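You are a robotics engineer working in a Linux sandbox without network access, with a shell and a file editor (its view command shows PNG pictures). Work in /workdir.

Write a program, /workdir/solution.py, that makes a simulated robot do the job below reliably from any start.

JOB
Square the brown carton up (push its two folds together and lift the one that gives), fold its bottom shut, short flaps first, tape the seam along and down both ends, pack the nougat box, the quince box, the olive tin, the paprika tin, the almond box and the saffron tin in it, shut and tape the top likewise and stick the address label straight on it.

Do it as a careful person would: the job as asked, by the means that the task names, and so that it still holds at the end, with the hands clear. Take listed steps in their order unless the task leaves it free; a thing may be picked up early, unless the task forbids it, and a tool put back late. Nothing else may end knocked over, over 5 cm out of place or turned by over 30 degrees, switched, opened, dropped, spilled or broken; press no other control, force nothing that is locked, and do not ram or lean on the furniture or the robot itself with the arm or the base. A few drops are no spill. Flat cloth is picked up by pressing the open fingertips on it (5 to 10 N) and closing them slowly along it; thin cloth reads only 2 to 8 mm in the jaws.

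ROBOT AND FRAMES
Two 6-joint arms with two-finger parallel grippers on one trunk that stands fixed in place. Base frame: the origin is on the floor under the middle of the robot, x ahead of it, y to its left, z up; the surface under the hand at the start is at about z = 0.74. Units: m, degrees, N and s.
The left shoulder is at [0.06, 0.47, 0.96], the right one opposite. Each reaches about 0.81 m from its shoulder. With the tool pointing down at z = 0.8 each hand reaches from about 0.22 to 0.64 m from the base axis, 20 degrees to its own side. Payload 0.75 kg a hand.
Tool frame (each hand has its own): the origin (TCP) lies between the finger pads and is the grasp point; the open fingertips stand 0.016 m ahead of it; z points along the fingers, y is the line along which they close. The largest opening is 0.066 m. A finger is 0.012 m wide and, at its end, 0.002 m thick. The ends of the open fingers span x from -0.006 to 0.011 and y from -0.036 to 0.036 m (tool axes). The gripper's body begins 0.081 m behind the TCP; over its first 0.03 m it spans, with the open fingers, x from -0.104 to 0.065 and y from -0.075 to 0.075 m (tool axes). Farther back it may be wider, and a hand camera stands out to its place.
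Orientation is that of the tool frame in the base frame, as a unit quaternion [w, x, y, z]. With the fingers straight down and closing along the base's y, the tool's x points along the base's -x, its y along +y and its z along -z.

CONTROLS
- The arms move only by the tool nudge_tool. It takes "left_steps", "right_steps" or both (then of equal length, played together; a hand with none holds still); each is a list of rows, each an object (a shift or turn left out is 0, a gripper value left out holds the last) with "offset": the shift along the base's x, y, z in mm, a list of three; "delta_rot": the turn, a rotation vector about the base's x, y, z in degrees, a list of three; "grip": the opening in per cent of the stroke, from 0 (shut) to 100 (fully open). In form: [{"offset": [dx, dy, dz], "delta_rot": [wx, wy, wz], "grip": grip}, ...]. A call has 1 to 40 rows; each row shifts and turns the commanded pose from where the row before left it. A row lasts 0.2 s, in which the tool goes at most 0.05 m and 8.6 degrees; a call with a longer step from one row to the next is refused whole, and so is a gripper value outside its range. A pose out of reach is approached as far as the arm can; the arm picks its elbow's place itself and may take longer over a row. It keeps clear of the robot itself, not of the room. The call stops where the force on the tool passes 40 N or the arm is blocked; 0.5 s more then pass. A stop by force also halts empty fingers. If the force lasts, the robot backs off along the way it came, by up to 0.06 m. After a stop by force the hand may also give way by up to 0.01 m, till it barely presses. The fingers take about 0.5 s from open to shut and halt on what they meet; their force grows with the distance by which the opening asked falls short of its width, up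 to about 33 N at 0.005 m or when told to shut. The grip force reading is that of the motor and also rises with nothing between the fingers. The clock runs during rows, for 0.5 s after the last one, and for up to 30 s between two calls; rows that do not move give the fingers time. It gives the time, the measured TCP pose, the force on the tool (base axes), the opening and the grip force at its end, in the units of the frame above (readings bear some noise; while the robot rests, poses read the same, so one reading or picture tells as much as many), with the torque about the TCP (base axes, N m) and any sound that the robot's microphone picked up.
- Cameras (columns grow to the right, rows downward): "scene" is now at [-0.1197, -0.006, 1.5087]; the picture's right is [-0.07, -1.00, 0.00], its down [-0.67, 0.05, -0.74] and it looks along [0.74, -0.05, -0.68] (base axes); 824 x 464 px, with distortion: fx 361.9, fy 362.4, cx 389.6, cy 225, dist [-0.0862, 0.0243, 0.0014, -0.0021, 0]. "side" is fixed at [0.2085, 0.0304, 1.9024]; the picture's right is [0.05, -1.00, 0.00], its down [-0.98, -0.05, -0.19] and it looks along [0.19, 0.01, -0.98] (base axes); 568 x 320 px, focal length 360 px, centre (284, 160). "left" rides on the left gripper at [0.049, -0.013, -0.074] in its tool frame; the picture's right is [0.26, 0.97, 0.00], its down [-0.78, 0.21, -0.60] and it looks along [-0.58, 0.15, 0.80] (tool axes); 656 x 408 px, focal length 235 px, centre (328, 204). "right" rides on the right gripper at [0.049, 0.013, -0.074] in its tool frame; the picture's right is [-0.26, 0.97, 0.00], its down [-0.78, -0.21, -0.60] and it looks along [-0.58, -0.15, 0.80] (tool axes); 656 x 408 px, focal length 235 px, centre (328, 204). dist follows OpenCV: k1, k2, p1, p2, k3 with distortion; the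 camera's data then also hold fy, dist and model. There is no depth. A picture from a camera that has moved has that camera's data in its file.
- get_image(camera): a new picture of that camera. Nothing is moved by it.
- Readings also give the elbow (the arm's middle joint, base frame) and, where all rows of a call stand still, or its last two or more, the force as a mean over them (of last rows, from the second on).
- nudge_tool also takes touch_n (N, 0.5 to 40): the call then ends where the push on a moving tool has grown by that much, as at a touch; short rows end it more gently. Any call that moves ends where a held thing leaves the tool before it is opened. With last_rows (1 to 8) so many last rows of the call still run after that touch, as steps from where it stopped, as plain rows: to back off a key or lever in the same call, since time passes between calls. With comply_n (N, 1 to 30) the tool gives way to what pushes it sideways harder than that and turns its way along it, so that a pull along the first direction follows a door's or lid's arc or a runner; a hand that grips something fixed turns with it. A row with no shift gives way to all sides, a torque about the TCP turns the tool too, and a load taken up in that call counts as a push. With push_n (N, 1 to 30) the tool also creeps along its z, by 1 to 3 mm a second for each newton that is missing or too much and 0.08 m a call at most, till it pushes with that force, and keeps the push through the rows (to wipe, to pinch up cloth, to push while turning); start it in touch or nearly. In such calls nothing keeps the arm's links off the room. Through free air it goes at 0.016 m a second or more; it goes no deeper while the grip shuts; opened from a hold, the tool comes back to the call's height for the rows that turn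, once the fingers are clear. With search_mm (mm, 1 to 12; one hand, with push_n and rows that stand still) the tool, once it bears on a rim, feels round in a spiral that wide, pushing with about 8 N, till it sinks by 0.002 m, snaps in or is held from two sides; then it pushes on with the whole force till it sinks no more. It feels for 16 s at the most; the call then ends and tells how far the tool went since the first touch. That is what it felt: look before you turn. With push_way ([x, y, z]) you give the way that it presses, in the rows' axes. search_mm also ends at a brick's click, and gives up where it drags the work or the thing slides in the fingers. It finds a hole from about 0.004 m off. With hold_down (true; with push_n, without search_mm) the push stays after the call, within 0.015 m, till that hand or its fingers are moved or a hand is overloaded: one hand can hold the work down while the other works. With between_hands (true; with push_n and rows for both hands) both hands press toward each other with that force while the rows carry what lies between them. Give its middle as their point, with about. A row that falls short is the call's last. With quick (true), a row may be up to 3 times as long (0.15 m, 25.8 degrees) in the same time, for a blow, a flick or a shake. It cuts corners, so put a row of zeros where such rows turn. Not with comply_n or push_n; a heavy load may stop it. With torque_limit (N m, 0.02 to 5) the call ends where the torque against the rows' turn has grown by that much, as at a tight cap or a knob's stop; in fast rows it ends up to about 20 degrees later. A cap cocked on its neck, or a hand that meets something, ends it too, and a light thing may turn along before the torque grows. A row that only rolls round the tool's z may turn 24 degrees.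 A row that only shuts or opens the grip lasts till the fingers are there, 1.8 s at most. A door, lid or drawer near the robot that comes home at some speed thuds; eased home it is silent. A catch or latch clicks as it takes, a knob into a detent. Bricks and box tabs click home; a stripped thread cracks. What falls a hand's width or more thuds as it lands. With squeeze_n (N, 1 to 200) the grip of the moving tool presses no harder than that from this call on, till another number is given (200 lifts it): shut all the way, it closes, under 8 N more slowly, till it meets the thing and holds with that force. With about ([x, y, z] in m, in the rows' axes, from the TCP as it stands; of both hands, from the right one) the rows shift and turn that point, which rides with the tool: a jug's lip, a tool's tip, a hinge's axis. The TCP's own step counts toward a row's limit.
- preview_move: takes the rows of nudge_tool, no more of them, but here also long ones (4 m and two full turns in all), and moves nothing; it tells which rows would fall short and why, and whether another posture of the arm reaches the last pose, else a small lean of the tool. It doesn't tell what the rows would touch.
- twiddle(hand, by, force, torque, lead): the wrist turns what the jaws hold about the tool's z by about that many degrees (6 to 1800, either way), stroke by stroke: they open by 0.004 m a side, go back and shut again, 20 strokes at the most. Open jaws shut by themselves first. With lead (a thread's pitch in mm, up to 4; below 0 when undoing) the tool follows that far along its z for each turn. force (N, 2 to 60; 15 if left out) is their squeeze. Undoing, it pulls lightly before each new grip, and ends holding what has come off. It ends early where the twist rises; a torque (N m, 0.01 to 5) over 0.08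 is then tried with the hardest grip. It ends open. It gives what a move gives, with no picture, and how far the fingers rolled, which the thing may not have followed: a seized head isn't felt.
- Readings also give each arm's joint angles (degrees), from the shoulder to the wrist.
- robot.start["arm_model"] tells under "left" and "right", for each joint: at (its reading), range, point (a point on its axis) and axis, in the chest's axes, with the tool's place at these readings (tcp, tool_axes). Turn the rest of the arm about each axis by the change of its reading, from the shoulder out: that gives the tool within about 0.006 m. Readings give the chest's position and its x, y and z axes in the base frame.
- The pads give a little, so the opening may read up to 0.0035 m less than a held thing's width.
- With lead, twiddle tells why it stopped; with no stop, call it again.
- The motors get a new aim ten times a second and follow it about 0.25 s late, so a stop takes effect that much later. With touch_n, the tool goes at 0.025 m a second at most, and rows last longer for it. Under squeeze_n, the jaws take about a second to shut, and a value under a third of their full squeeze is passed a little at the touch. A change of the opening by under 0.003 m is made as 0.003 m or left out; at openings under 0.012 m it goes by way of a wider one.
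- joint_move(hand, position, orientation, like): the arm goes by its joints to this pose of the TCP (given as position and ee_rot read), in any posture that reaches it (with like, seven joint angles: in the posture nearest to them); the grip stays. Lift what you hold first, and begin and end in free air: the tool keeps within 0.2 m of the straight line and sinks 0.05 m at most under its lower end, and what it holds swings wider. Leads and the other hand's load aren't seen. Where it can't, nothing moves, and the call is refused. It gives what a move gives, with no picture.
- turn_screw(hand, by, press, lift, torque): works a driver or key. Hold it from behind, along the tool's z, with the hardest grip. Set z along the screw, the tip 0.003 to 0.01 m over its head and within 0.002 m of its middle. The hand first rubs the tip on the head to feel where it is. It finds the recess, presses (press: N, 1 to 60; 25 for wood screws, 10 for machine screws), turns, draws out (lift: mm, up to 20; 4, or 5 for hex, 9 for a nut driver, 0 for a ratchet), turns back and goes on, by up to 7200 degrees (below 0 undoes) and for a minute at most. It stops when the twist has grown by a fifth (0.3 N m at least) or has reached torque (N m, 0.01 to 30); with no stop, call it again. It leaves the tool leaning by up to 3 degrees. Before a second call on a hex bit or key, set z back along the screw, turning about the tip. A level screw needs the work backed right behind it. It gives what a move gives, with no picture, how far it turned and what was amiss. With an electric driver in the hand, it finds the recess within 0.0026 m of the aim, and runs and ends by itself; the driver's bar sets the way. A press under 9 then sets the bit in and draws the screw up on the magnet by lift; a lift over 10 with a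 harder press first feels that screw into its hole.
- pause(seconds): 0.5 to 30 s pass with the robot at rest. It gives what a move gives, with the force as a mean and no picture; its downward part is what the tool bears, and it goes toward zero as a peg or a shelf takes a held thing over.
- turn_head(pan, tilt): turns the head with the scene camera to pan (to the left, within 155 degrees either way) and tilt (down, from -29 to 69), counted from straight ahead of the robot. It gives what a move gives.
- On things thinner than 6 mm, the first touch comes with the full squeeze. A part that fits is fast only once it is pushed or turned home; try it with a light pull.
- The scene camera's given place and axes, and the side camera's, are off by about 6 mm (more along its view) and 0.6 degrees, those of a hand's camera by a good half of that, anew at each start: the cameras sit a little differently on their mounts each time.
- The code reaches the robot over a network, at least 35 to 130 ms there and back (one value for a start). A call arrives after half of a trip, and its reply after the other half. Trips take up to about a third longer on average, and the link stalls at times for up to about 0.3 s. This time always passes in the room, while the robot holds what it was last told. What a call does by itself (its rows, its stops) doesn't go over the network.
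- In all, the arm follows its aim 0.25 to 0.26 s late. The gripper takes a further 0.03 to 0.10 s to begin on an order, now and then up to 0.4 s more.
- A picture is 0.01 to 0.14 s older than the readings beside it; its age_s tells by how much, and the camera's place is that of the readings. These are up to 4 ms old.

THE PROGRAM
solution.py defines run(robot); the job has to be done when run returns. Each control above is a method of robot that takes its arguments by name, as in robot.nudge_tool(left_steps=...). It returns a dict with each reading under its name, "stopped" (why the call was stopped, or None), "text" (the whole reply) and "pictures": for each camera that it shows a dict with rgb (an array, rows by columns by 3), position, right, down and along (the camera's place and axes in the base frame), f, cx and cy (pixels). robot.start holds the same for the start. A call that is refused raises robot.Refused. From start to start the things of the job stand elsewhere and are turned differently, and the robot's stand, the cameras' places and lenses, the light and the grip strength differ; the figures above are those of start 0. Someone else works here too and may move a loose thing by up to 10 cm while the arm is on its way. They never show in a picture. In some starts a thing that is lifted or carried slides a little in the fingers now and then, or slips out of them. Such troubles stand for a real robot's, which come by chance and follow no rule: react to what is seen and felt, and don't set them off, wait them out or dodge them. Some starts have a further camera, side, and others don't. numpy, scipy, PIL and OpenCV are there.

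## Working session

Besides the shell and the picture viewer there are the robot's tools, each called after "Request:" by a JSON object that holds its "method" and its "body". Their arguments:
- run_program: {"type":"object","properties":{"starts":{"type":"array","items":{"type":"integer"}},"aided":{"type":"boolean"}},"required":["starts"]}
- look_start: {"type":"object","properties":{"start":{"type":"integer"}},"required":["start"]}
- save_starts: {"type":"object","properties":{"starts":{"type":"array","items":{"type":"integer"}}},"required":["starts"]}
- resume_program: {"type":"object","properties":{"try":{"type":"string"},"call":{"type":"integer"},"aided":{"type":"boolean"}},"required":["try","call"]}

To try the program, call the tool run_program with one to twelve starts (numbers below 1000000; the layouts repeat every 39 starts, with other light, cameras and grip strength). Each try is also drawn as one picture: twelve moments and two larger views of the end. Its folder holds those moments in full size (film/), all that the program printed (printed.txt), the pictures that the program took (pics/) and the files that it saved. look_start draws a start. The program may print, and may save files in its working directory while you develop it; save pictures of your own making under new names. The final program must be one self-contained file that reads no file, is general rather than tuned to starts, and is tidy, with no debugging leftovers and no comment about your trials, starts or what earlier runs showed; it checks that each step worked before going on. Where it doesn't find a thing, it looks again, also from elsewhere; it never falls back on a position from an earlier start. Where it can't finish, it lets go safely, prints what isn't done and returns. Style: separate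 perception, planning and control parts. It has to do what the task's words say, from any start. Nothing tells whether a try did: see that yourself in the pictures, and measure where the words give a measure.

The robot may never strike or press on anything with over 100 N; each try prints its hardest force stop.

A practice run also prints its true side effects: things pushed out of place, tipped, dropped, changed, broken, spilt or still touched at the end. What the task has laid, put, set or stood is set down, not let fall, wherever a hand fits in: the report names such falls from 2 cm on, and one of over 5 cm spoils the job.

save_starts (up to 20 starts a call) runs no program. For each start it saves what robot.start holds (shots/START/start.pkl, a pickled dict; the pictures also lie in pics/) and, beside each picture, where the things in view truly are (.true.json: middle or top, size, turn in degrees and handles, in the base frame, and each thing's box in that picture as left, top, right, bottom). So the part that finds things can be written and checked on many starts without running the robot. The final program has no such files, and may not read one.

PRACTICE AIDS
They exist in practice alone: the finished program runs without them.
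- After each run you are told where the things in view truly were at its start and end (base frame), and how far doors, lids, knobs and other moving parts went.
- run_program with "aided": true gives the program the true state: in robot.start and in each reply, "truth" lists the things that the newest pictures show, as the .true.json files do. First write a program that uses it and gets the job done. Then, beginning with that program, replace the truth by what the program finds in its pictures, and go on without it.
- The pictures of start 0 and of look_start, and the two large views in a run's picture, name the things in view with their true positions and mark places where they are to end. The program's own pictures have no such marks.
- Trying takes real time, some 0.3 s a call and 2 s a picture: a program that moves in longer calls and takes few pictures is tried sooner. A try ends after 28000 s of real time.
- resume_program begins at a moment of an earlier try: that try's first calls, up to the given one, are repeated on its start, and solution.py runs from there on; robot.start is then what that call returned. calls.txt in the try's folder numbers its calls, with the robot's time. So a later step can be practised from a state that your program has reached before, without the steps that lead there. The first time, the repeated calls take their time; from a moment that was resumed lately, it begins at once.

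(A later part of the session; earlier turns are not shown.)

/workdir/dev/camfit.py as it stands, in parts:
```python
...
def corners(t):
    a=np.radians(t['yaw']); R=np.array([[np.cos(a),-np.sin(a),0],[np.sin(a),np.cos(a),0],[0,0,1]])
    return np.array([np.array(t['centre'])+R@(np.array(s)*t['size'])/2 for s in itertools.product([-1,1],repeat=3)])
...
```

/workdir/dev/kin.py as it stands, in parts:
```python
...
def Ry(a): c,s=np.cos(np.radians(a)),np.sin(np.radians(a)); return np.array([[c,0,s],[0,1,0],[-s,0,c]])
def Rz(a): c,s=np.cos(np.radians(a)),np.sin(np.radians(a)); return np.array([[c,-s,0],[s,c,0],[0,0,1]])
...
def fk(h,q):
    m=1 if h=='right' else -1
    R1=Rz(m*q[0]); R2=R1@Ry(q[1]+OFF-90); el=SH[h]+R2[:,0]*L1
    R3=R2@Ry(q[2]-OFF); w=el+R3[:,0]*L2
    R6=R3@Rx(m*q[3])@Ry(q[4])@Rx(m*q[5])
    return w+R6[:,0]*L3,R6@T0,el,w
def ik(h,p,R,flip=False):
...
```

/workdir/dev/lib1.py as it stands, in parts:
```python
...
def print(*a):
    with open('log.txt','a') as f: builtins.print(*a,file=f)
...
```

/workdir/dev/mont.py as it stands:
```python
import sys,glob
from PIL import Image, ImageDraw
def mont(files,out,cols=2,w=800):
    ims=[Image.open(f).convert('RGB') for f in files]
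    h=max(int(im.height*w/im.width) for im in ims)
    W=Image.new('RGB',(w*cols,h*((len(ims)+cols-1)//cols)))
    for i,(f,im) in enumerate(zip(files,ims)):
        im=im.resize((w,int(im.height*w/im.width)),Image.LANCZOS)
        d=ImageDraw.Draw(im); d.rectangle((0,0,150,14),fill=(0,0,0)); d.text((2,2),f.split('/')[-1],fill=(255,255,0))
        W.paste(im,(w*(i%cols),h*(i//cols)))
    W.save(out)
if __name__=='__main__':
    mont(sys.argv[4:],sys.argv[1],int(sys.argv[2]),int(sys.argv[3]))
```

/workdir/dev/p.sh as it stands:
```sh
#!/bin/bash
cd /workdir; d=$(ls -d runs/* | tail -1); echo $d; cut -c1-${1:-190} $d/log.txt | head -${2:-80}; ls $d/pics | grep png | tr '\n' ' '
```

Request:
{"method": "run_program", "body": {"starts": [17,3], "aided": true}}

```text
start 17: the program ran to its end; ended at 211 s after 148 calls; force stops 0; side effects: none; picture: runs/017_start17/film.png
truly, at the start (base frame, m): brown carton middle [0.406, 0.068, 0.742], turned -90.0 degrees; nougat box middle [0.415, 0.449, 0.762], turned 79.0 degrees; brown carton inside top [0.363, 0.068, 0.813], turned -90.0 degrees; quince box middle [0.484, 0.383, 0.767], turned 79.0 degrees; olive tin middle [0.503, 0.485, 0.765], turned 79.0 degrees; paprika tin middle [0.56, 0.358, 0.77], turned 79.0 degrees; almond box middle [0.582, 0.469, 0.768], turned 79.0 degrees; saffron tin middle [0.634, 0.401, 0.762], turned 79.0 degrees; address label middle [0.437, -0.415, 0.815], turned -90.0 degrees; brown carton back bottom flap middle [0.322, -0.072, 0.751], turned to 0.0 degrees (shut 90.0, open 0.0); brown carton front bottom flap middle [0.322, 0.068, 0.742], turned to 0.0 degrees (shut 90.0, open 0.0); brown carton left bottom flap middle [0.326, 0.103, 0.748], turned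 to 0.0 degrees (shut 90.0, open 0.0); brown carton back wall middle [0.405, -0.072, 0.751], turned to 178.0 degrees (shut 90.0, open 0.0); brown carton left wall middle [0.406, 0.103, 0.748], turned to 2.0 degrees (shut 90.0, open 0.0); goods board middle [0.513, 0.43, 0.745], turned 79.0 degrees; brown carton back top flap middle [0.489, -0.072, 0.751], turned to 0.0 degrees (shut 90.0, open 0.0)
truly, at the end (base frame, m): brown carton middle [0.406, 0.068, 0.742], turned -90.0 degrees; nougat box middle [0.415, 0.449, 0.762], turned 79.0 degrees; brown carton inside top [0.363, 0.068, 0.813], turned -90.0 degrees; quince box middle [0.484, 0.383, 0.767], turned 79.0 degrees; olive tin middle [0.503, 0.485, 0.765], turned 79.0 degrees; paprika tin middle [0.56, 0.358, 0.77], turned 79.0 degrees; almond box middle [0.582, 0.469, 0.768], turned 79.0 degrees; saffron tin middle [0.634, 0.401, 0.762], turned 79.0 degrees; address label middle [0.437, -0.415, 0.815], turned -90.0 degrees; label feeder middle [0.475, -0.415, 0.777], turned -90.0 degrees; green tape gun middle [0.424, -0.265, 0.769], turned 0.0 degrees; goods board middle [0.513, 0.43, 0.745], turned 79.0 degrees; brown carton right bottom flap middle [0.326, -0.107, 0.744], turned to -0.0 degrees (shut 90.0, open 0.0); brown carton left bottom flap middle [0.326, 0.103, 0.748], turned to 0.0 degrees (shut 90.0, open 0.0); brown carton right wall middle [0.405, -0.107, 0.744], turned to 2.0 degrees (shut 90.0, open 0.0); brown carton left wall middle [0.406, 0.103, 0.748], turned to 2.0 degrees (shut 90.0, open 0.0)
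truly, parts that move: brown carton back bottom flap turns from 90 (shut) to 0 (open) degrees: 0 at the start, 0 to 0 on the way, 0 at the end; brown carton front bottom flap turns from 90 (shut) to 0 (open) degrees: 0 at the start, 0 to 0 on the way, 0 at the end; brown carton left bottom flap turns from 90 (shut) to 0 (open) degrees: 0 at the start, 0 to 0 on the way, 0 at the end; brown carton back wall turns from 90 (shut) to 0 (open) degrees: 178 at the start, 178 to 178 on the way, 178 at the end; brown carton left wall turns from 90 (shut) to 0 (open) degrees: 2 at the start, 2 to 2 on the way, 2 at the end; brown carton back top flap turns from 90 (shut) to 0 (open) degrees: 0 at the start, 0 to 0 on the way, 0 at the end; brown carton front top flap turns from 90 (shut) to 0 (open) degrees: 0 at the start, 0 to 0 on the way, 0 at the end; brown carton left top flap turns from 90 (shut) to 0 (open) degrees: 0 at the start, 0 to 0 on the way, 0 at the end

start 3: the program ran to its end; ended at 217 s after 148 calls; force stops 0; side effects: none; picture: runs/017_start3/film.png
truly, at the start (base frame, m): brown carton middle [0.348, -0.019, 0.742], turned -118.0 degrees; nougat box middle [0.568, 0.365, 0.762], turned -76.0 degrees; brown carton inside top [0.311, 0.001, 0.813], turned -118.0 degrees; quince box middle [0.478, 0.396, 0.767], turned -76.0 degrees; olive tin middle [0.503, 0.295, 0.765], turned -76.0 degrees; paprika tin middle [0.398, 0.386, 0.77], turned -76.0 degrees; almond box middle [0.425, 0.276, 0.768], turned -76.0 degrees; saffron tin middle [0.35, 0.316, 0.762], turned -76.0 degrees; address label middle [0.33, -0.521, 0.815], turned -75.0 degrees; goods board middle [0.471, 0.341, 0.745], turned -76.0 degrees; brown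 carton left wall middle [0.364, 0.012, 0.748], turned to 2.0 degrees (shut 90.0, open 0.0); brown carton left top flap middle [0.435, -0.026, 0.748], turned to 0.0 degrees (shut 90.0, open 0.0); brown carton front top flap middle [0.421, -0.059, 0.742], turned to 0.0 degrees (shut 90.0, open 0.0); brown carton back wall middle [0.281, -0.142, 0.751], turned to 178.0 degrees (shut 90.0, open 0.0); brown carton left bottom flap middle [0.294, 0.05, 0.748], turned to 0.0 degrees (shut 90.0, open 0.0); brown carton front bottom flap middle [0.274, 0.021, 0.742], turned to 0.0 degrees (shut 90.0, open 0.0)
truly, at the end (base frame, m): brown carton middle [0.348, -0.019, 0.742], turned -118.0 degrees; nougat box middle [0.568, 0.365, 0.762], turned -76.0 degrees; brown carton inside top [0.311, 0.001, 0.813], turned -118.0 degrees; quince box middle [0.478, 0.396, 0.767], turned -76.0 degrees; olive tin middle [0.503, 0.295, 0.765], turned -76.0 degrees; paprika tin middle [0.398, 0.386, 0.77], turned -76.0 degrees; almond box middle [0.425, 0.276, 0.768], turned -76.0 degrees; saffron tin middle [0.35, 0.316, 0.762], turned -76.0 degrees; address label middle [0.33, -0.521, 0.815], turned -75.0 degrees; green tape gun middle [0.376, -0.317, 0.769], turned 12.0 degrees; label feeder middle [0.367, -0.51, 0.777], turned -75.0 degrees; brown carton right top flap middle [0.334, -0.211, 0.744], turned to -0.0 degrees (shut 90.0, open 0.0); goods board middle [0.471, 0.341, 0.745], turned -76.0 degrees; brown carton back top flap middle [0.355, -0.182, 0.751], turned to 0.0 degrees (shut 90.0, open 0.0); brown carton back wall middle [0.281, -0.142, 0.751], turned to 178.0 degrees (shut 90.0, open 0.0); brown carton back bottom flap middle [0.207, -0.102, 0.751], turned to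 0.0 degrees (shut 90.0, open 0.0)
truly, parts that move: brown carton left wall turns from 90 (shut) to 0 (open) degrees: 2 at the start, 2 to 2 on the way, 2 at the end; brown carton left top flap turns from 90 (shut) to 0 (open) degrees: 0 at the start, 0 to 0 on the way, 0 at the end; brown carton front top flap turns from 90 (shut) to 0 (open) degrees: 0 at the start, 0 to 0 on the way, 0 at the end; brown carton back wall turns from 90 (shut) to 0 (open) degrees: 178 at the start, 178 to 178 on the way, 178 at the end; brown carton left bottom flap turns from 90 (shut) to 0 (open) degrees: 0 at the start, 0 to 0 on the way, 0 at the end; brown carton front bottom flap turns from 90 (shut) to 0 (open) degrees: 0 at the start, 0 to 0 on the way, 0 at the end; brown carton back top flap turns from 90 (shut) to 0 (open) degrees: 0 at the start, 0 to 0 on the way, 0 at the end; brown carton back bottom flap turns from 90 (shut) to 0 (open) degrees: 0 at the start, 0 to 0 on the way, 0 at the end
```

```bash
cd /workdir && cat > dev/calfit.py <<'EOF'
import sys; sys.path.insert(0,'/workdir/dev')
from kin import *
from camfit import corners
import pickle, itertools
from scipy.optimize import least_squares
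np.set_printoptions(precision=2,suppress=True,linewidth=200)
def vr(w): return Rot.from_rotvec(np.radians(w)).as_matrix()
def rv(R): return np.degrees(Rot.from_matrix(R).as_rotvec())
def q2R(q): return Rot.from_quat(np.roll(q,-1)).as_matrix()
def boxes(truth):
    out=[]; T={t['name']:t for t in truth}; c=T.get('brown carton')
    for t in truth:
        if 'box' not in t: continue
        b=t['box']; n=t['name']
        if 'size' in t and 'carton' not in n and 'gun' not in n: P=corners(t)
        elif 'flap' in n and c:
            long='front' in n or 'back' in n
            P=corners(dict(centre=t['centre'],yaw=c['yaw'],size=[0.204 if long else 0.131,0.0695,0.003 if long else .0075]))
            continue
        else: continue
        m=np.array([b[0]>1,b[1]>1,b[2]<654,b[3]<406])
        if m.all(): out.append((P,np.array(b,float)))
    return out
def resid(B,Rc,pc,f):
    o=[]
    for P,b in B:
        X=(P-pc)@Rc; u=X[:,:2]/np.maximum(X[:,2:],0.02)*f+[328,204]; o+=list(np.r_[u.min(0),u.max(0)]-b)
    return o
def levers(h,q):
    def hs(q):
        p,R,e,w=fk(h,q); return np.array([e[2],w[2],(w+R[:,2]*0.1)[2]])
    return np.array([(hs(q+np.eye(6)[j]*0.01)-hs(q))/np.radians(0.01) for j in range(6)])
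if __name__=='__main__':
  for run in sys.argv[1:]:
    DD=pickle.load(open(f'/workdir/runs/{run}/cal.pkl','rb'))
    for h in ('left','right'):
        D=[d for d in DD if d['h']==h]
        for d in D:
            c=d['cam']; d['B']=boxes(d['truth']); d['R']=q2R(d['rot']); d['p']=np.array(d['p']); d['q6']=ik(h,d['p'],d['R'])
            d['Rc']=d['R'].T@np.c_[c['right'],c['down'],c['along']]; d['pc']=d['R'].T@(np.array(c['position'])-d['p']); d['L']=levers(h,d['q6']); d['e']=d['q6']-ik(h,*d['cmd'])
        D=[d for d in D if len(d['B'])]
        print(run,h,len(D),sum(len(d['B']) for d in D),D[0]['cam']['f'],np.mean([d['pc'] for d in D],0)*1000)
        for model in (0,1,2,3):
            def true(x,d):
                q=d['q6']+x[6:12]*(model>0)
                if model>1: q=q-x[12:18]*d['L'][:,2]*5
                if model>2: q=q+x[18:24]*np.tanh(d['e']*10)
                p,R,_,_=fk(h,q); return p,R
            def res(x):
                o=[]
                for d in D:
                    p,R=true(x,d); o+=resid(d['B'],R@vr(x[:3])@d['Rc'],p+R@(d['pc']+x[3:6]/1000),d['cam']['f'])
                return np.r_[o,x[:3]/(0.5 if model else 10),x[3:6]/(3 if model else 30),x[6:]/3]
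            r=least_squares(res,np.zeros(24),loss='soft_l1'); x=r.x
            E=np.array([np.r_[(true(x,d)[0]-d['p'])*1000,rv(true(x,d)[1]@d['R'].T)] for d in D])
            print('  m',model,'rms %.2f'%np.sqrt(np.mean(r.fun**2)),'cam',x[:6],*([x[6*k:6*k+6] for k in range(1,model+1)]))
        print('     err mean',E.mean(0),'sd',E.std(0))
EOF
python3 dev/calfit.py 017_start17 017_start3
```

```text
Traceback (most recent call last):
  File "/workdir/dev/calfit.py", line 42, in <module>
    print(run,h,len(D),sum(len(d['B']) for d in D),D[0]['cam']['f'],np.mean([d['pc'] for d in D],0)*1000)
                                                   ~^^^
IndexError: list index out of range
```

```bash
cd /workdir && python3 -c "
import pickle
D=pickle.load(open('runs/017_start17/cal.pkl','rb'))
print(D[3]['cam']); print(D[3]['truth'][1])"; ls runs/017_start17/pics | head -5
```

```text
{'position': array([0.4154, 0.1835, 1.0187]), 'right': array([ 0.7483,  0.5813, -0.3195]), 'down': array([ 0.6512, -0.5519,  0.521 ]), 'along': array([ 0.1265, -0.598 , -0.7915]), 'f': 235.1, 'cx': 328.0, 'cy': 204.0, 'age_s': 0.109}
{'name': 'nougat box', 'centre': [0.415, 0.449, 0.762], 'size': [0.1, 0.042, 0.024], 'yaw': 79.0, 'tilt': 0, 'foot_top_z': [0.75, 0.774]}
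000_left.json
000_left.png
000_right.json
000_right.png
000_scene.json
```

```bash
cd /workdir && ls runs/017_start17/pics | grep -c true; ls runs/017_start17/pics | grep png | sed -n '5,60p' | tr '\n' ' '; python3 dev/mont.py tmp/a.png 3 540 $(ls runs/017_start17/pics/*left.png | sed -n '2,7p')
```

```text
0
005_left.png 008_left.png 010_left.png 013_left.png 015_left.png 018_left.png 020_left.png 022_left.png 025_left.png 027_left.png 029_left.png 032_left.png 034_left.png 036_left.png 039_left.png 041_left.png 044_left.png 046_left.png 048_left.png 051_left.png 053_left.png 056_left.png 059_left.png 062_left.png 064_left.png 066_left.png 069_left.png 071_left.png 074_left.png 076_left.png 079_left.png 081_left.png 083_left.png 086_left.png 088_left.png 090_left.png 094_right.png 096_right.png 099_right.png 101_right.png 103_right.png 106_right.png 108_right.png 110_right.png 113_right.png 115_right.png 117_right.png 120_right.png 122_right.png 124_right.png 127_right.png 129_right.png 132_right.png 134_right.png 136_right.png 138_right.png 
```

View /workdir/tmp/a.png

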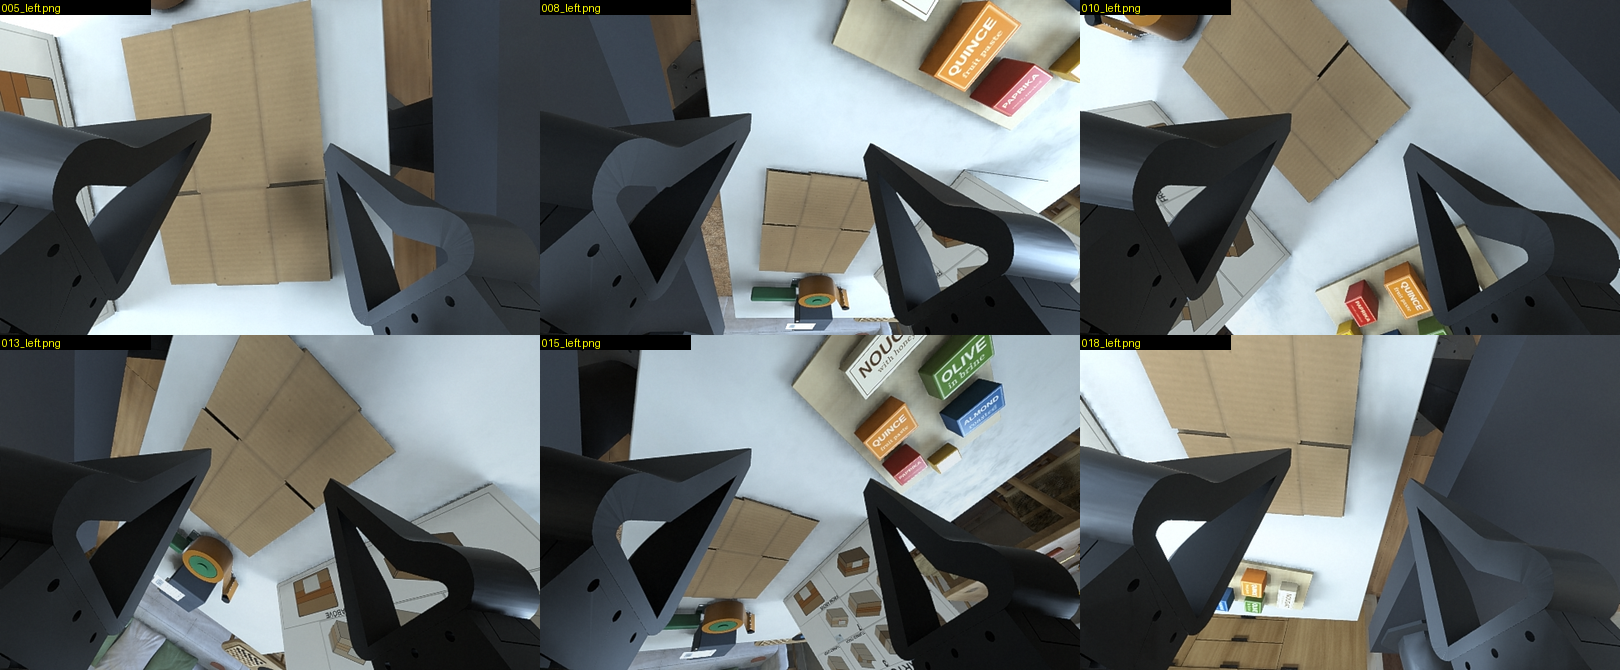

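```bash
cd /workdir && cat > dev/vis0.py <<'EOF'
import numpy as np, cv2, itertools
from scipy.ndimage import map_coordinates
SG=np.array(list(itertools.product([-1,1],repeat=3)),float)
EDGES=[(a,i,j) for a in range(3) for i in (-1,1) for j in (-1,1)]
def project(P,R,p,f,c=(328,204)):
    X=(P-p)@R; return X[...,:2]/np.maximum(X[...,2:],0.01)*f+c
def hidden(P,eye,boxes,eps=4e-4):
    """rays eye->P that hit any box (anywhere along the ray)"""
    out=np.zeros(len(P),bool)
    for c,A,h in boxes:
        o=(eye-c)@A; d=(P-eye)@A; d=np.where(np.abs(d)<1e-9,1e-9,d); hh=np.maximum(h-eps,1e-5)
        t1,t2=(-hh-o)/d,(hh-o)/d; out|=np.minimum(t1,t2).max(1)<np.maximum(t1,t2).min(1)
    return out
def outline(boxes,eye,step=0.006):
    P,T,N=[],[],[]
    for c,A,h in boxes:
        o=(eye-c)@A
        for a,i,j in EDGES:
            b,d=(a+1)%3,(a+2)%3
            if (i*o[b]>h[b])==(j*o[d]>h[d]): continue
            n=int(2*h[a]/step)
            if n<1: continue
            s=(np.arange(n)+.5)/n*2-1; m=c+A[:,b]*i*h[b]+A[:,d]*j*h[d]
            nn=np.cross(A[:,a],m-eye); nn/=np.linalg.norm(nn); nn*=np.sign(nn@(m-c))
            P.append(m+s[:,None]*A[:,a]*h[a]); T.append(np.tile(A[:,a],(n,1))); N.append(np.tile(nn,(n,1)))
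    P,T,N=map(np.concatenate,(P,T,N)); k=~hidden(P+N*0.002,eye,boxes,0)
    return P[k],T[k],N[k]
def find_edges(score,valid,uv,n,W):
    s=np.arange(-W-4,W+5); g=uv[:,None]+n[:,None]*s[None,:,None]; co=[g[...,1],g[...,0]]
    V=map_coordinates(score,co,order=1,mode='nearest'); ok=map_coordinates(valid,co,order=1,cval=0)>0.99
    k=np.array([1,1,1,.7,0,-.7,-1,-1,-1])/3.7
    sw=np.lib.stride_tricks.sliding_window_view
    D=sw(V,9,1)@k*sw(ok,9,1).all(-1); i=(D*(1-0.3*np.abs(s[4:-4])/W)).argmax(1); r=np.arange(len(uv))
    w=sw(V,9,1)[r,i]; hi,lo=w[:,:2].mean(1),w[:,-2:].mean(1)
    off=np.clip((w[:,2:-2]-lo[:,None])/np.maximum(hi-lo,1e-3)[:,None],0,1).sum(1)-2.5
    return uv+n*(s[4:-4][i]+off)[:,None],D[r,i]
EOF
cat > dev/calfit.py <<'EOF'
import sys,glob; sys.path.insert(0,'/workdir/dev')
from kin import *
from vis0 import *
import pickle
from scipy.optimize import least_squares
np.set_printoptions(precision=2,suppress=True,linewidth=200)
def vr(w): return Rot.from_rotvec(np.radians(w)).as_matrix()
def rv(R): return np.degrees(Rot.from_matrix(R).as_rotvec())
def q2R(q): return Rot.from_quat(np.roll(q,-1)).as_matrix()
def flat(c,yaw):
    A=Rz(yaw); c=np.array([c[0],c[1],0.74]); out=[]
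    for u0,u1,z0,z1,v in ((-.105,.105,.0015,.0015,.1185),(.105,.245,.002,.0075,.1145),(-.105,.035,.0055,.0105,.1145),(.035,.245,.0105,.0105,.1185)):
        B=A@Ry(-np.degrees((z1-z0)/(u1-u0))); m=c+A@[(u0+u1)/2,0,(z0+z1)/2]
        out+=[(m,B,np.array([(u1-u0)/2,.048,.0015])),(m,B,np.array([(u1-u0)/2-.0025,v,.0015]))]
    return out
def levers(h,q):
    def hs(q):
        p,R,e,w=fk(h,q); return np.array([e[2],w[2],(w+R[:,2]*0.1)[2]])
    return np.array([(hs(q+np.eye(6)[j]*0.01)-hs(q))/np.radians(0.01) for j in range(6)])
if __name__=='__main__':
  for run in sys.argv[1:]:
    DD=pickle.load(open(f'/workdir/runs/{run}/cal.pkl','rb'))
    c=[t for d in DD for t in d['truth'] if t['name']=='brown carton'][0]; BX=flat(c['centre'],c['yaw'])
    for h in ('left','right'):
        D=[d for d in DD if d['h']==h]; fs=sorted(glob.glob(f'/workdir/runs/{run}/pics/*_{h}.png'))[1:]
        for d,f in zip(D,fs):
            c=d['cam']; d['R']=q2R(d['rot']); d['p']=np.array(d['p']); d['q6']=ik(h,d['p'],d['R'])
            d['Rc']=d['R'].T@np.c_[c['right'],c['down'],c['along']]; d['pc']=d['R'].T@(np.array(c['position'])-d['p']); d['L']=levers(h,d['q6']); d['e']=d['q6']-ik(h,*d['cmd'])
            im=cv2.imread(f); d['im']=im; im=im.astype(np.float32)+8
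            d['s']=np.clip((im[...,2]-im[...,0])/np.maximum(im.mean(2),60)/0.45,-0.1,1); d['v']=(im.max(2)>85).astype(np.float32)
        def true(x,d,model):
            q=d['q6']+x[6:12]*(model>0)
            if model>1: q=q-x[12:18]*d['L'][:,2]*5
            if model>2: q=q+x[18:24]*np.tanh(d['e']*10)
            return fk(h,q)[:2]
        def cam(x,d,model):
            p,R=true(x,d,model); return R@vr(x[:3])@d['Rc'],p+R@(d['pc']+x[3:6]/1000),d['cam']['f']
        def fit(x,model,fs):
            def res(x):
                o=[((project(d['P'],*cam(x,d,model))-d['uv'])*d['n']).sum(1) for d in D]
                return np.r_[np.concatenate(o),x[:3]/(0.4 if model else 10)*2,x[3:6]/(3 if model else 30)*2,x[6:]/3]
            r=least_squares(res,x,loss='cauchy',f_scale=fs,max_nfev=12); return r.x,np.median(np.abs(r.fun))*1.48,len(r.fun)
        x=np.zeros(24)
        for W in (40,25,12,6,4):
            for d in D:
                C=cam(x,d,3); P,T,N=outline(BX,C[1],0.008); uv=project(P,*C); n=project(P+N*1e-4,*C)-uv; t=project(P+T*1e-4,*C)-uv; t=t[:,::-1]*[1,-1]; t/=np.linalg.norm(t,axis=1)[:,None]+1e-9; n=t*np.sign((t*n).sum(1))[:,None]
                m,s=find_edges(d['s'],d['v'],uv,n,W); k=(s>0.5)&((P-C[1])@C[0][:,2]>0.03); d['P'],d['uv'],d['n']=P[k],m[k],n[k]
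            x,e,n=fit(x,3,max(W/6,0.7))
        print(run,h,n)
        for model in (0,1,2,3):
            y,e,n=fit(x*(np.arange(24)<6*model+6),model,0.7); print('  m',model,'rms %.2f'%e,'cam',y[:6],*([y[6*k:6*k+6] for k in range(1,model+1)]))
        E=np.array([np.r_[(true(y,d,3)[0]-d['p'])*1000,rv(true(y,d,3)[1]@d['R'].T)] for d in D]); print('     err mean',E.mean(0),'sd',E.std(0))
        pickle.dump((y,[{k:v for k,v in d.items() if k not in('im','s','v')} for d in D]),open(f'/workdir/tmp/cal_{run}_{h}.pkl','wb'))
        ims=[]
        for d in D[:6]:
            C=cam(y,d,3); im=d['im'].copy()
            for u in project(outline(BX,C[1],0.008)[0],*C): cv2.circle(im,tuple(np.clip(u,-999,999).round().astype(int).tolist()),1,(0,0,255),-1)
            ims.append(im)
        cv2.imwrite(f'/workdir/tmp/ov_{h}.png',np.vstack([np.hstack(ims[:2]),np.hstack(ims[2:4])]))
EOF
time python3 dev/calfit.py 017_start17 017_start3
```

```text
017_start17 left 3650
  m 0 rms 2.23 cam [ 0.28 -0.67 -1.28  2.18 -2.43 -5.42]
  m 1 rms 0.73 cam [ 0.39 -0.12 -0.    3.65  0.37 -5.66] [ 0.5  -0.12  0.23 -0.62 -0.96  1.46]
  m 2 rms 0.68 cam [ 0.42  0.04 -0.01  2.78  0.56 -5.15] [ 0.5  -0.76  0.56 -0.62 -1.06  1.44] [-0.    0.17 -0.08  0.4   0.09  0.  ]
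  m 3 rms 0.61 cam [ 0.42  0.03 -0.01  3.    0.6  -5.05] [ 0.52 -0.75  0.65 -0.64 -1.08  1.49] [ 0.    0.18 -0.11  0.28  0.27 -0.  ] [ 0.03 -0.04 -0.02  0.07  0.   -0.01]
     err mean [-0.6  -2.54  0.22 -0.17 -1.04  0.81] sd [0.69 0.98 0.87 0.57 0.27 0.26]
017_start17 right 4756
  m 0 rms 5.06 cam [-0.62 -1.08  0.66  6.62  5.25 -0.61]
  m 1 rms 0.71 cam [ 0.16 -0.08 -0.01  2.06  1.13 -0.65] [-1.44 -0.19 -0.09  2.77  0.99 -0.55]
  m 2 rms 0.65 cam [ 0.16 -0.15 -0.01  2.47  1.14 -2.52] [-1.41  0.29 -0.16  2.74  0.96 -0.55] [-0.   -0.08 -0.05 -0.75 -0.16  0.  ]
  m 3 rms 0.64 cam [ 0.15 -0.16 -0.01  2.49  1.08 -2.3 ] [-1.4   0.28 -0.15  2.73  0.96 -0.55] [ 0.   -0.08 -0.04 -0.79 -0.15  0.  ] [-0.01 -0.02 -0.    0.02 -0.    0.02]
     err mean [ 1.61 -2.95  1.97  1.25  2.38 -1.39] sd [1.78 1.84 2.4  0.68 0.42 0.59]
017_start3 left 2507
  m 0 rms 8.19 cam [-0.84 -3.05  2.03 11.17 -3.89  0.11]
  m 1 rms 1.02 cam [ 0.11 -0.5  -0.01  2.65  3.19 -2.48] [-0.46 -0.05  0.17  2.44 -1.41 -1.97]
  m 2 rms 0.91 cam [ 0.14 -0.22 -0.    1.27  3.15 -0.6 ] [-0.52 -0.84 -0.39  2.54 -1.58 -1.96] [-0.    0.11  0.7   1.12 -0.41  0.  ]
  m 3 rms 0.87 cam [ 0.08 -0.27 -0.01  1.43  2.75 -0.99] [-0.55 -0.51 -0.73  2.59 -1.49 -1.91] [ 0.    0.04  0.82  0.57 -0.45  0.  ] [ 0.02 -0.    0.08  0.11  0.08 -0.03]
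     err mean [-0.13 -4.95  1.5  -2.73  0.74 -0.51] sd [2.04 1.11 1.79 0.44 0.93 0.63]
017_start3 right 3542
  m 0 rms 7.67 cam [ 0.24 -1.71  1.25  8.42  8.63 -4.99]
  m 1 rms 0.66 cam [ 0.02  0.   -0.02  3.92  2.45 -9.19] [ 0.9   0.04  0.29 -0.29 -2.32  1.88]
  m 2 rms 0.62 cam [ 0.01  0.15 -0.01  3.15  2.47 -7.02] [ 0.84 -1.05  0.66 -0.23 -2.36  1.85] [ 0.    0.26 -0.04  0.77  0.17  0.  ]
  m 3 rms 0.62 cam [-0.01  0.16 -0.01  3.12  2.61 -7.08] [ 0.84 -1.89  0.41 -0.25 -2.36  1.85] [ 0.    0.24  0.1   0.81  0.13 -0.  ] [-0.    0.92  0.01 -0.01 -0.04 -0.04]
     err mean [-1.17  7.76 -0.02  1.14 -1.39 -1.11] sd [2.05 1.93 1.08 0.89 0.37 0.49]
real	0m27.034s
user	0m42.422s
sys	0m0.595s
```

```bash
mkdir -p /workdir/src && cd /workdir && python3 -c "
import pickle
st=pickle.load(open('shots/17/start.pkl','rb')); a=st['arm_model']['left']; print({k:v for k,v in a.items() if k in('range','at')}); print([k for k in st])
import numpy as np
print(np.ptp([pickle.load(open(f'shots/{s}/start.pkl','rb'))['chest position'] for s in range(39)],axis=0))
" && cat > src/a_base.py <<'EOF'
"""Squares a flat carton up, shuts and tapes it, packs it, and labels it, with two soft arms."""
import itertools

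import cv2
import numpy as np
from scipy.ndimage import map_coordinates
from scipy.optimize import least_squares
from scipy.spatial.transform import Rotation

# ======================================================================================
# Geometry and the arms' kinematics (metres and degrees)
# ======================================================================================

X, Y, Z = np.eye(3)
HANDS = ("left", "right")


class Failure(Exception):
    """A step cannot be done."""


def vec(*values):
    return np.array(values, float)


def norm(v):
    return float(np.linalg.norm(v))


def unit(v):
    return np.asarray(v, float) / max(norm(v), 1e-12)


def cross(a, b):
    return vec(a[1] * b[2] - a[2] * b[1], a[2] * b[0] - a[0] * b[2], a[0] * b[1] - a[1] * b[0])


def cosd(a):
    return np.cos(np.radians(a))


def sind(a):
    return np.sin(np.radians(a))


def atan2d(y, x):
    return np.degrees(np.arctan2(y, x))


def wrap(a, period=360.0):
    return (a + period / 2) % period - period / 2


def heading(yaw):
    return vec(cosd(yaw), sind(yaw), 0)


def rot_x(a):
    c, s = cosd(a), sind(a)
    return np.array([[1, 0, 0], [0, c, -s], [0, s, c]])


def rot_y(a):
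    c, s = cosd(a), sind(a)
    return np.array([[c, 0, s], [0, 1, 0], [-s, 0, c]])


def rot_z(a):
    c, s = cosd(a), sind(a)
    return np.array([[c, -s, 0], [s, c, 0], [0, 0, 1]])


def from_rotvec(w):
    return Rotation.from_rotvec(np.radians(w)).as_matrix()


def to_rotvec(R):
    return np.degrees(Rotation.from_matrix(R).as_rotvec())


def rot(axis, angle):
    return from_rotvec(unit(axis) * angle)


def frame(z, y=None, x=None):
    """Axes with this z, and with y or x as near as can be to the one given."""
    z = unit(z)
    if y is not None:
        y = unit(y - z * (y @ z))
        return np.column_stack([cross(y, z), y, z])
    x = unit(x - z * (x @ z))
    return np.column_stack([x, cross(z, x), z])


class Pose:
    """A place p and axes R."""

    def __init__(self, p, R):
        self.p, self.R = np.asarray(p, float), R

    def __matmul__(self, other):
        if isinstance(other, Pose):
            return Pose(self.p + self.R @ other.p, self.R @ other.R)
        return np.asarray(other, float) @ self.R.T + self.p

    def __add__(self, shift):
        return Pose(self.p + shift, self.R)

    def __sub__(self, shift):
        return Pose(self.p - shift, self.R)

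    def inverse(self):
        return Pose(-self.R.T @ self.p, self.R.T)

    def turned(self, R, about):
        return Pose(about + R @ (self.p - about), R @ self.R)

    def gap(self, other):
        return norm(other.p - self.p), norm(to_rotvec(other.R @ self.R.T))

    def towards(self, other, part):
        turn = from_rotvec(to_rotvec(other.R @ self.R.T) * part)
        return Pose(self.p + (other.p - self.p) * part, turn @ self.R)


UPPER_ARM, FOREARM, HAND_LENGTH, ELBOW_SKEW = 0.3058, 0.300, 0.1997, 11.28
SHOULDER = {"left": vec(0.06, 0.47, 0.96), "right": vec(0.06, -0.47, 0.96)}
MIRROR = {"left": -1, "right": 1}
JOINT_RANGE = np.array([[-175, 175], [-104, 70], [2, 178], [-175, 175], [-105, 126], [-175, 175]], float)
WRIST_TO_TOOL = np.array([[0, 0, 1], [0, 1, 0], [-1, 0, 0]], float)
TIP = 0.016
DOWN = frame(-Z, y=Y)


def arm_chain(hand, q):
    """The tool's pose, the elbow, the wrist and the six joint axes."""
    m = MIRROR[hand]
    R1 = rot_z(m * q[0])
    R2 = R1 @ rot_y(q[1] + ELBOW_SKEW - 90)
    R3 = R2 @ rot_y(q[2] - ELBOW_SKEW)
    R4 = R3 @ rot_x(m * q[3])
    R6 = R4 @ rot_y(q[4]) @ rot_x(m * q[5])
    elbow = SHOULDER[hand] + R2[:, 0] * UPPER_ARM
    wrist = elbow + R3[:, 0] * FOREARM
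    axes = np.array([m * Z, R1[:, 1], R1[:, 1], m * R3[:, 0], R4[:, 1], m * R6[:, 0]])
    return Pose(wrist + R6[:, 0] * HAND_LENGTH, R6 @ WRIST_TO_TOOL), elbow, wrist, axes


def forward(hand, q):
    return arm_chain(hand, q)[0]


def inverse(hand, pose, near=None):
    """Joint angles for a pose (elbow up), continuing from `near`; None out of reach."""
    m = MIRROR[hand]
    d = pose.p - pose.R[:, 2] * HAND_LENGTH - SHOULDER[hand]
    span = norm(d)
    if not 0.1 < span < UPPER_ARM + FOREARM - 1e-4:
        return None
    swing = atan2d(d[1], d[0])
    bend = np.degrees(np.arccos((span ** 2 - UPPER_ARM ** 2 - FOREARM ** 2) / (2 * UPPER_ARM * FOREARM)))
    rise = atan2d(d[2], np.hypot(d[0], d[1])) + atan2d(FOREARM * sind(bend), UPPER_ARM + FOREARM * cosd(bend))
    M = (rot_z(swing) @ rot_y(bend - rise)).T @ pose.R @ WRIST_TO_TOOL.T
    q = vec(m * swing, 90 - rise - ELBOW_SKEW, bend + ELBOW_SKEW, m * atan2d(M[1, 0], -M[2, 0]),
            np.degrees(np.arccos(np.clip(M[0, 0], -1, 1))), m * atan2d(M[0, 1], M[0, 2]))
    if near is None:
        return q
    flipped = q * vec(1, 1, 1, 1, -1, 1) + vec(0, 0, 0, 180, 0, 180)
    return min((near + wrap(c - near) for c in (q, flipped)), key=lambda c: norm(c - near))


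def joint_margin(q):
    if q is None:
        return -99.0
    return float(np.minimum(q - JOINT_RANGE[:, 0], JOINT_RANGE[:, 1] - q).min())


def at_tips(point, R, ahead=TIP):
    """The tool's pose that has the middle between the fingertips at this point."""
    return Pose(point - R[:, 2] * ahead, R)

EOF
cat > src/d_ctrl.py <<'EOF'

# ======================================================================================
# Control: soft arms with friction, aimed so that they come to rest where wanted
# ======================================================================================

FRICTION_BAND = vec(0.27, 0.28, 0.33, 0.17, 0.17, 0.39)
ROWS_PER_CALL = 40


class Arm:
    """What is known of one arm: its readings, their zero errors, and what it was last told."""

    def __init__(self, hand, reply):
        self.hand = hand
        self.zero = np.zeros(6)
        self.read(reply)
        self.resync()

    def read(self, reply):
        h = self.hand
        w, x, y, z = reply[h + "_ee_rot"]
        told = Pose(reply[h + "_position"], Rotation.from_quat([x, y, z, w]).as_matrix())
        coarse = np.delete(np.array(reply[h + "_joint angles"], float), 2)
        fine = inverse(h, told, coarse)
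        self.q = fine if fine is not None and np.abs(fine - coarse).max() < 0.15 else coarse
        self.force = np.array(reply[h + "_ft_force"], float)
        self.torque = np.array(reply[h + "_ft_torque"], float)
        self.opening = reply[h + "_gripper_width"]

    def resync(self):
        """Takes the arm's present place for the one that is wanted."""
        self.wanted = self.q.copy()
        self.way = np.zeros(6)
        self.aim = self.q - self.sag(self.q)
        self.doubt = 1.0

    @property
    def pose(self):
        return forward(self.hand, self.q + self.zero)

    @property
    def goal(self):
        return forward(self.hand, self.wanted + self.zero)

    @property
    def shortfall(self):
        return self.goal.p - self.pose.p

    def sag(self, q):
        """How far the arm's weight bends each joint."""
        tool, elbow, wrist, axes = arm_chain(self.hand, q)
        middle = wrist + 0.1 * tool.R[:, 2]
        shoulder = SHOULDER[self.hand]

        def lever(joint, origin, point):
            return cross(axes[joint], point - origin)[2]

        return -vec(0, 1.9 * lever(1, shoulder, elbow) + 1.7 * lever(1, shoulder, middle),
                    2.0 * lever(2, elbow, middle), 5.3 * lever(3, wrist, middle), 3.0 * lever(4, wrist, middle), 0)

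    def joints_along(self, poses):
        path, q = [], self.wanted + self.zero
        for pose in poses:
            q = inverse(self.hand, pose, q)
            if joint_margin(q) < -2:
                raise Failure(f"the {self.hand} arm does not reach {pose.p.round(3)}")
            path.append(q - self.zero)
        return path

    def row_to(self, q):
        """The row that brings the joints to q, ahead of them by their friction and sag."""
        sag = self.sag(q)
        self.way = np.clip(self.way + (q - self.wanted) / 0.1, -1, 1)
        aim = q - sag + self.way * (FRICTION_BAND + 0.45 * np.abs(sag))
        aim = np.clip(aim, JOINT_RANGE[:, 0] - 1, JOINT_RANGE[:, 1] + 1)
        old, new = forward(self.hand, self.aim), forward(self.hand, aim)
        self.wanted, self.aim = q, aim
        return {"offset": ((new.p - old.p) * 1000).tolist(), "delta_rot": to_rotvec(new.R @ old.R.T).tolist()}

    def learn(self, gain):
        """In free air, what is left between wanted and read tells where the aim truly is."""
        self.aim = self.aim + max(gain, self.doubt) * np.clip(self.q - self.wanted, -3, 3)
        self.doubt *= 0.5


class Body:
    """Moves both arms through true poses."""

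    def __init__(self, robot):
        self.robot = robot
        self.arms = {h: Arm(h, robot.start) for h in HANDS}
        self.left, self.right = self.arms["left"], self.arms["right"]
        self.reply = robot.start

    def take(self, reply):
        self.reply = reply
        for arm in self.arms.values():
            arm.read(reply)
        return reply

    def send(self, rows, **options):
        """Plays rows; False if a force or an obstacle stopped them."""
        count = len(next(iter(rows.values())))
        for first in range(0, count, ROWS_PER_CALL):
            steps = {h + "_steps": r[first:first + ROWS_PER_CALL] for h, r in rows.items()}
            if self.take(self.robot.nudge_tool(**steps, **options))["stopped"]:
                for h in rows:
                    self.arms[h].resync()
                return False
        return True

    def move(self, paths, step=0.032, turn=6.0, grip=None, free=True, rest=0, **options):
        """paths: for each hand a pose or a list of poses, passed in step with the other hand's."""
        paths = {h: p if isinstance(p, list) else [p] for h, p in paths.items()}
        dense = {h: [] for h in paths}
        last = {h: self.arms[h].goal for h in paths}
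        for i in range(max(map(len, paths.values()))):
            ahead = {h: p[min(i, len(p) - 1)] for h, p in paths.items()}
            gaps = np.array([last[h].gap(ahead[h]) for h in paths])
            count = max(1, int(np.ceil((gaps / (step, turn)).max() - 1e-6)))
            for h in paths:
                dense[h] += [last[h].towards(ahead[h], (k + 1) / count) for k in range(count)]
            last = ahead
        return self.play({h: self.arms[h].joints_along(dense[h]) for h in paths}, grip, free, rest, **options)

    def play(self, joints, grip=None, free=True, rest=0, **options):
        rows = {h: [self.arms[h].row_to(q) for q in path] + [{} for _ in range(rest)] for h, path in joints.items()}
        rows = within_limits(rows)
        for h, opening in (grip or {}).items():
            rows[h][0]["grip"] = float(np.clip(opening / 0.066 * 100, 0, 100))
        done = self.send(rows, **options)
        if done and free:
            for h in joints:
                self.arms[h].learn(0.35)
        return done

    def settle(self, *hands, tolerance=0.0012, tries=3):
        """Takes out what friction has left of the last move."""
        for _ in range(tries):
            rows = {}
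            for h in hands:
                arm = self.arms[h]
                if norm(arm.shortfall) > tolerance:
                    miss = arm.wanted - arm.q
                    arm.way = np.where(np.abs(miss) > 0.08, np.sign(miss), arm.way)
                    rows[h] = [arm.row_to(arm.wanted)]
            if not rows or not self.send(within_limits(rows)):
                return
            for h in rows:
                self.arms[h].learn(0.7)

    def grip(self, hand, opening, **options):
        self.send({hand: [{"grip": float(np.clip(opening / 0.066 * 100, 0, 100))}]}, **options)
        return self.arms[hand].opening


def within_limits(rows):
    """Splits rows that are longer than the robot allows."""
    out = {h: [] for h in rows}
    for together in zip(*rows.values()):
        size = max(max(norm(r.get("offset", 0)) / 49, norm(r.get("delta_rot", 0)) / 8.4) for r in together)
        parts = max(1, int(np.ceil(size)))
        for h, row in zip(rows, together):
            out[h] += [{key: [x / parts for x in value] for key, value in row.items()} for _ in range(parts)]
    return out

EOF
cat > dev/dbg.py <<'EOF'

import builtins, pickle, time
np.set_printoptions(precision=1, suppress=True, linewidth=200)
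def print(*a):
    with open('log.txt','a') as f: builtins.print(*a,file=f)
ZERO17={'left':vec(0.5,-0.12,0.23,-0.62,-0.96,1.46),'right':vec(-1.44,-0.19,-0.09,2.77,0.99,-0.55)}
def mm(v): return (np.asarray(v)*1000).round().astype(int).tolist()
class Dev(Body):
    def __init__(s,robot,zero=ZERO17):
        super().__init__(robot); s.T={}; s.up(robot.start)
        for h in HANDS: s.arms[h].zero=zero[h].copy()
    def up(s,r):
        for t in r.get('truth') or []: s.T[t['name']]=t
        return r
    def pic(s,*cams): return [s.up(s.robot.get_image(camera=c))['pictures'][c] for c in cams]
    def go(s,left=None,right=None,say=False,**kw):
        P={h:p for h,p in (('left',left),('right',right)) if p is not None}; ok=s.move(P,**kw)
        if say or not ok: s.say(*P)
        return ok
    def say(s,*hs):
        print('t%d'%s.reply['time_s'],*[f"{h[0]}:{mm(s.arms[h].pose.p)} sh{mm(s.arms[h].shortfall)} F{s.arms[h].force.round().astype(int).tolist()} w{s.arms[h].opening*1000:.1f}" for h in hs],(s.reply['stopped'] or '')[:90],s.reply.get('sound') or '')
    def state(s,*cams):
        s.T={}; s.pic(*(cams or ('side',))); c=s.T.get('brown carton')
        print('   C',c and (mm(c['centre']),c['yaw'],c['tilt']),' '.join(sorted(''.join(w[0] for w in n[13:].split())+':%d'%t['now'] for n,t in s.T.items() if 'now' in t and (t['now'] or 'wall' in n))))
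EOF
cat > dev/mk.sh <<'EOF'
#!/bin/bash
cd /workdir; cat src/*.py dev/dbg.py "$@" > solution.py; python3 -m py_compile solution.py
EOF
cat > tmp/e.py <<'EOF'
def run(robot):
    b=Dev(robot); rng=np.random.default_rng(1); E=[]
    b.go(Pose([.33,.3,1.0],DOWN),Pose([.33,-.3,1.0],DOWN),say=True)
    for i in range(40):
        T={}
        for h,s in (('left',1),('right',-1)):
            while True:
                if i%4==0:
                    P=Pose([rng.uniform(0.28,0.46),s*rng.uniform(0.16,0.36),rng.uniform(0.89,1.0)],rot(heading(rng.uniform(0,360)),rng.uniform(0,30))@rot(Z,rng.uniform(-60,60))@DOWN)
                else: P=b.arms[h].goal+unit(rng.normal(size=3))*rng.choice([0.003,0.007,0.015,0.03])
                q=inverse(h,P)
                if joint_margin(q)>8 and q[4]>30: break
            T[h]=P
        b.go(**T); e=[b.arms[h].shortfall for h in HANDS]; t=b.reply['time_s']
        if i%2==0: b.settle(*HANDS)
        E.append(np.r_[np.ravel(e)*1000,np.ravel([b.arms[h].shortfall for h in HANDS])*1000,b.reply['time_s']-t])
    E=np.array(E); rms=lambda a: np.sqrt((a**2).mean(0))
    for k in range(4): print(k,rms(E[k::4]))
EOF
dev/mk.sh tmp/e.py
```

```text
{'at': [17.61, -2.79, 0.0, 103.13, 0.03, 80.93, 17.42], 'range': [[-175.0, 175.0], [-104.0, 70.0], [0.0, 0.0], [2.0, 178.0], [-175.0, 175.0], [-105.0, 126.0], [-175.0, 175.0]]}
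['stopped', 'text', 'time_s', 'left_position', 'left_ee_rot', 'left_ft_force', 'left_ft_torque', 'left_gripper_width', 'left_grip_force', 'left_joint angles', 'left_elbow', 'right_position', 'right_ee_rot', 'right_ft_force', 'right_ft_torque', 'right_gripper_width', 'right_grip_force', 'right_joint angles', 'right_elbow', 'chest position', 'chest axes', 'head pan, tilt', 'pictures', 'arm_model']
[0.0004 0.0004 0.0005]
```

Request:
{"method": "run_program", "body": {"starts": [17]}}

```text
start 17: the program ran to its end; ended at 85 s after 81 calls; force stops 0; side effects: none; picture: runs/018_start17/film.png
truly, at the start (base frame, m): brown carton middle [0.406, 0.068, 0.742], turned -90.0 degrees; nougat box middle [0.415, 0.449, 0.762], turned 79.0 degrees; brown carton inside top [0.363, 0.068, 0.813], turned -90.0 degrees; quince box middle [0.484, 0.383, 0.767], turned 79.0 degrees; olive tin middle [0.503, 0.485, 0.765], turned 79.0 degrees; paprika tin middle [0.56, 0.358, 0.77], turned 79.0 degrees; almond box middle [0.582, 0.469, 0.768], turned 79.0 degrees; saffron tin middle [0.634, 0.401, 0.762], turned 79.0 degrees; address label middle [0.437, -0.415, 0.815], turned -90.0 degrees; brown carton back bottom flap middle [0.322, -0.072, 0.751], turned to 0.0 degrees (shut 90.0, open 0.0); brown carton front bottom flap middle [0.322, 0.068, 0.742], turned to 0.0 degrees (shut 90.0, open 0.0); brown carton left bottom flap middle [0.326, 0.103, 0.748], turned to 0.0 degrees (shut 90.0, open 0.0); brown carton back wall middle [0.405, -0.072, 0.751], turned to 178.0 degrees (shut 90.0, open 0.0); brown carton left wall middle [0.406, 0.103, 0.748], turned to 2.0 degrees (shut 90.0, open 0.0); goods board middle [0.513, 0.43, 0.745],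 turned 79.0 degrees; brown carton back top flap middle [0.489, -0.072, 0.751], turned to 0.0 degrees (shut 90.0, open 0.0)
truly, at the end (base frame, m): brown carton middle [0.406, 0.068, 0.742], turned -90.0 degrees; nougat box middle [0.415, 0.449, 0.762], turned 79.0 degrees; brown carton inside top [0.363, 0.068, 0.813], turned -90.0 degrees; quince box middle [0.484, 0.383, 0.767], turned 79.0 degrees; olive tin middle [0.503, 0.485, 0.765], turned 79.0 degrees; paprika tin middle [0.56, 0.358, 0.77], turned 79.0 degrees; almond box middle [0.582, 0.469, 0.768], turned 79.0 degrees; saffron tin middle [0.634, 0.401, 0.762], turned 79.0 degrees; address label middle [0.437, -0.415, 0.815], turned -90.0 degrees; brown carton left bottom flap middle [0.326, 0.103, 0.748], turned to 0.0 degrees (shut 90.0, open 0.0); brown carton left wall middle [0.406, 0.103, 0.748], turned to 2.0 degrees (shut 90.0, open 0.0); brown carton front bottom flap middle [0.322, 0.068, 0.742], turned to 0.0 degrees (shut 90.0, open 0.0); green tape gun middle [0.424, -0.265, 0.769], turned 0.0 degrees; brown carton left top flap middle [0.485, 0.103, 0.748], turned to 0.0 degrees (shut 90.0, open 0.0); brown carton front top flap middle [0.489, 0.068, 0.742], turned to 0.0 degrees (shut 90.0, open 0.0); label feeder middle [0.475, -0.415, 0.777], turned -90.0 degrees
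truly, parts that move: brown carton back bottom flap turns from 90 (shut) to 0 (open) degrees: 0 at the start, 0 to 0 on the way, 0 at the end; brown carton front bottom flap turns from 90 (shut) to 0 (open) degrees: 0 at the start, 0 to 0 on the way, 0 at the end; brown carton left bottom flap turns from 90 (shut) to 0 (open) degrees: 0 at the start, 0 to 0 on the way, 0 at the end; brown carton back wall turns from 90 (shut) to 0 (open) degrees: 178 at the start, 178 to 178 on the way, 178 at the end; brown carton left wall turns from 90 (shut) to 0 (open) degrees: 2 at the start, 2 to 2 on the way, 2 at the end; brown carton back top flap turns from 90 (shut) to 0 (open) degrees: 0 at the start, 0 to 0 on the way, 0 at the end; brown carton left top flap turns from 90 (shut) to 0 (open) degrees: 0 at the start, 0 to 0 on the way, 0 at the end; brown carton front top flap turns from 90 (shut) to 0 (open) degrees: 0 at the start, 0 to 0 on the way, 0 at the end
```

```bash
cd /workdir && dev/p.sh
```

```text
runs/018_start17
t2 l:[330, 300, 999] sh[0, 0, 1] F[2, -1, 0] w66.0 r:[331, -302, 995] sh[-1, 2, 5] F[2, 1, 0] w66.0  
0 [1.  1.2 1.4 0.8 0.6 0.9 0.5 0.6 0.6 0.7 0.5 1.1 1.7]
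1 [0.9 0.8 1.1 1.  0.6 1.4 0.9 0.8 1.1 1.  0.6 1.4 0. ]
2 [1.  0.9 1.3 0.9 0.7 1.3 0.4 0.6 0.5 0.6 0.9 1.1 2. ]
3 [0.9 1.1 1.2 1.2 1.3 1.1 0.9 1.1 1.2 1.2 1.3 1.1 0. ]
000_left.png 000_right.png 000_scene.png 000_side.png 
```

```bash
cd /workdir && cat > tmp/e.py <<'EOF'
def cf(b):
    c=b.T['brown carton']; C=np.array(c['centre']); C[2]=0.74; u=heading(c['yaw']); return C,u,cross(Z,u)
def run(robot):
    b=Dev(robot); C,u,v=cf(b)
    b.go(Pose([.33,.3,1.0],DOWN),Pose([.33,-.3,1.0],DOWN))
    R=frame(-Z*cosd(10)+u*sind(10),y=-u)
    P=at_tips(C+u*0.0+Z*0.009,R)
    b.go(P+Z*0.05); b.go(P+Z*0.01); b.go(P-Z*0.009,free=False,say=True)
    b.go(P-Z*0.009-u*0.075-v*0.015,free=False,say=True,step=0.015); b.go(b.left.goal+Z*0.09); 
    b.go(Pose([.33,.3,0.95],DOWN)); b.state('side','left'); C,u,v=cf(b)
    RL=frame(-Z*cosd(15)+u*sind(15),y=v)
    RR=frame(-Z*cosd(35)-u*sind(35),x=-v); o=RR[:,1]*0.016*np.sign(RR[2,1])
    L=at_tips(C-u*0.118+Z*0.003,RL); Rr=at_tips(C+u*0.262+Z*0.002+o,RR)
    b.go(L+Z*0.05,Rr+Z*0.05,grip={'right':0.032}); b.go(L+Z*0.008,Rr+Z*0.008,say=True)
    b.state('side')
    for i in range(6): b.go(L+Z*(0.005-i*0.002),Rr+Z*(0.005-i*0.002),say=True,free=False)
    b.pic('left','right')
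EOF
dev/mk.sh tmp/e.py
```

```text
(no output)
```

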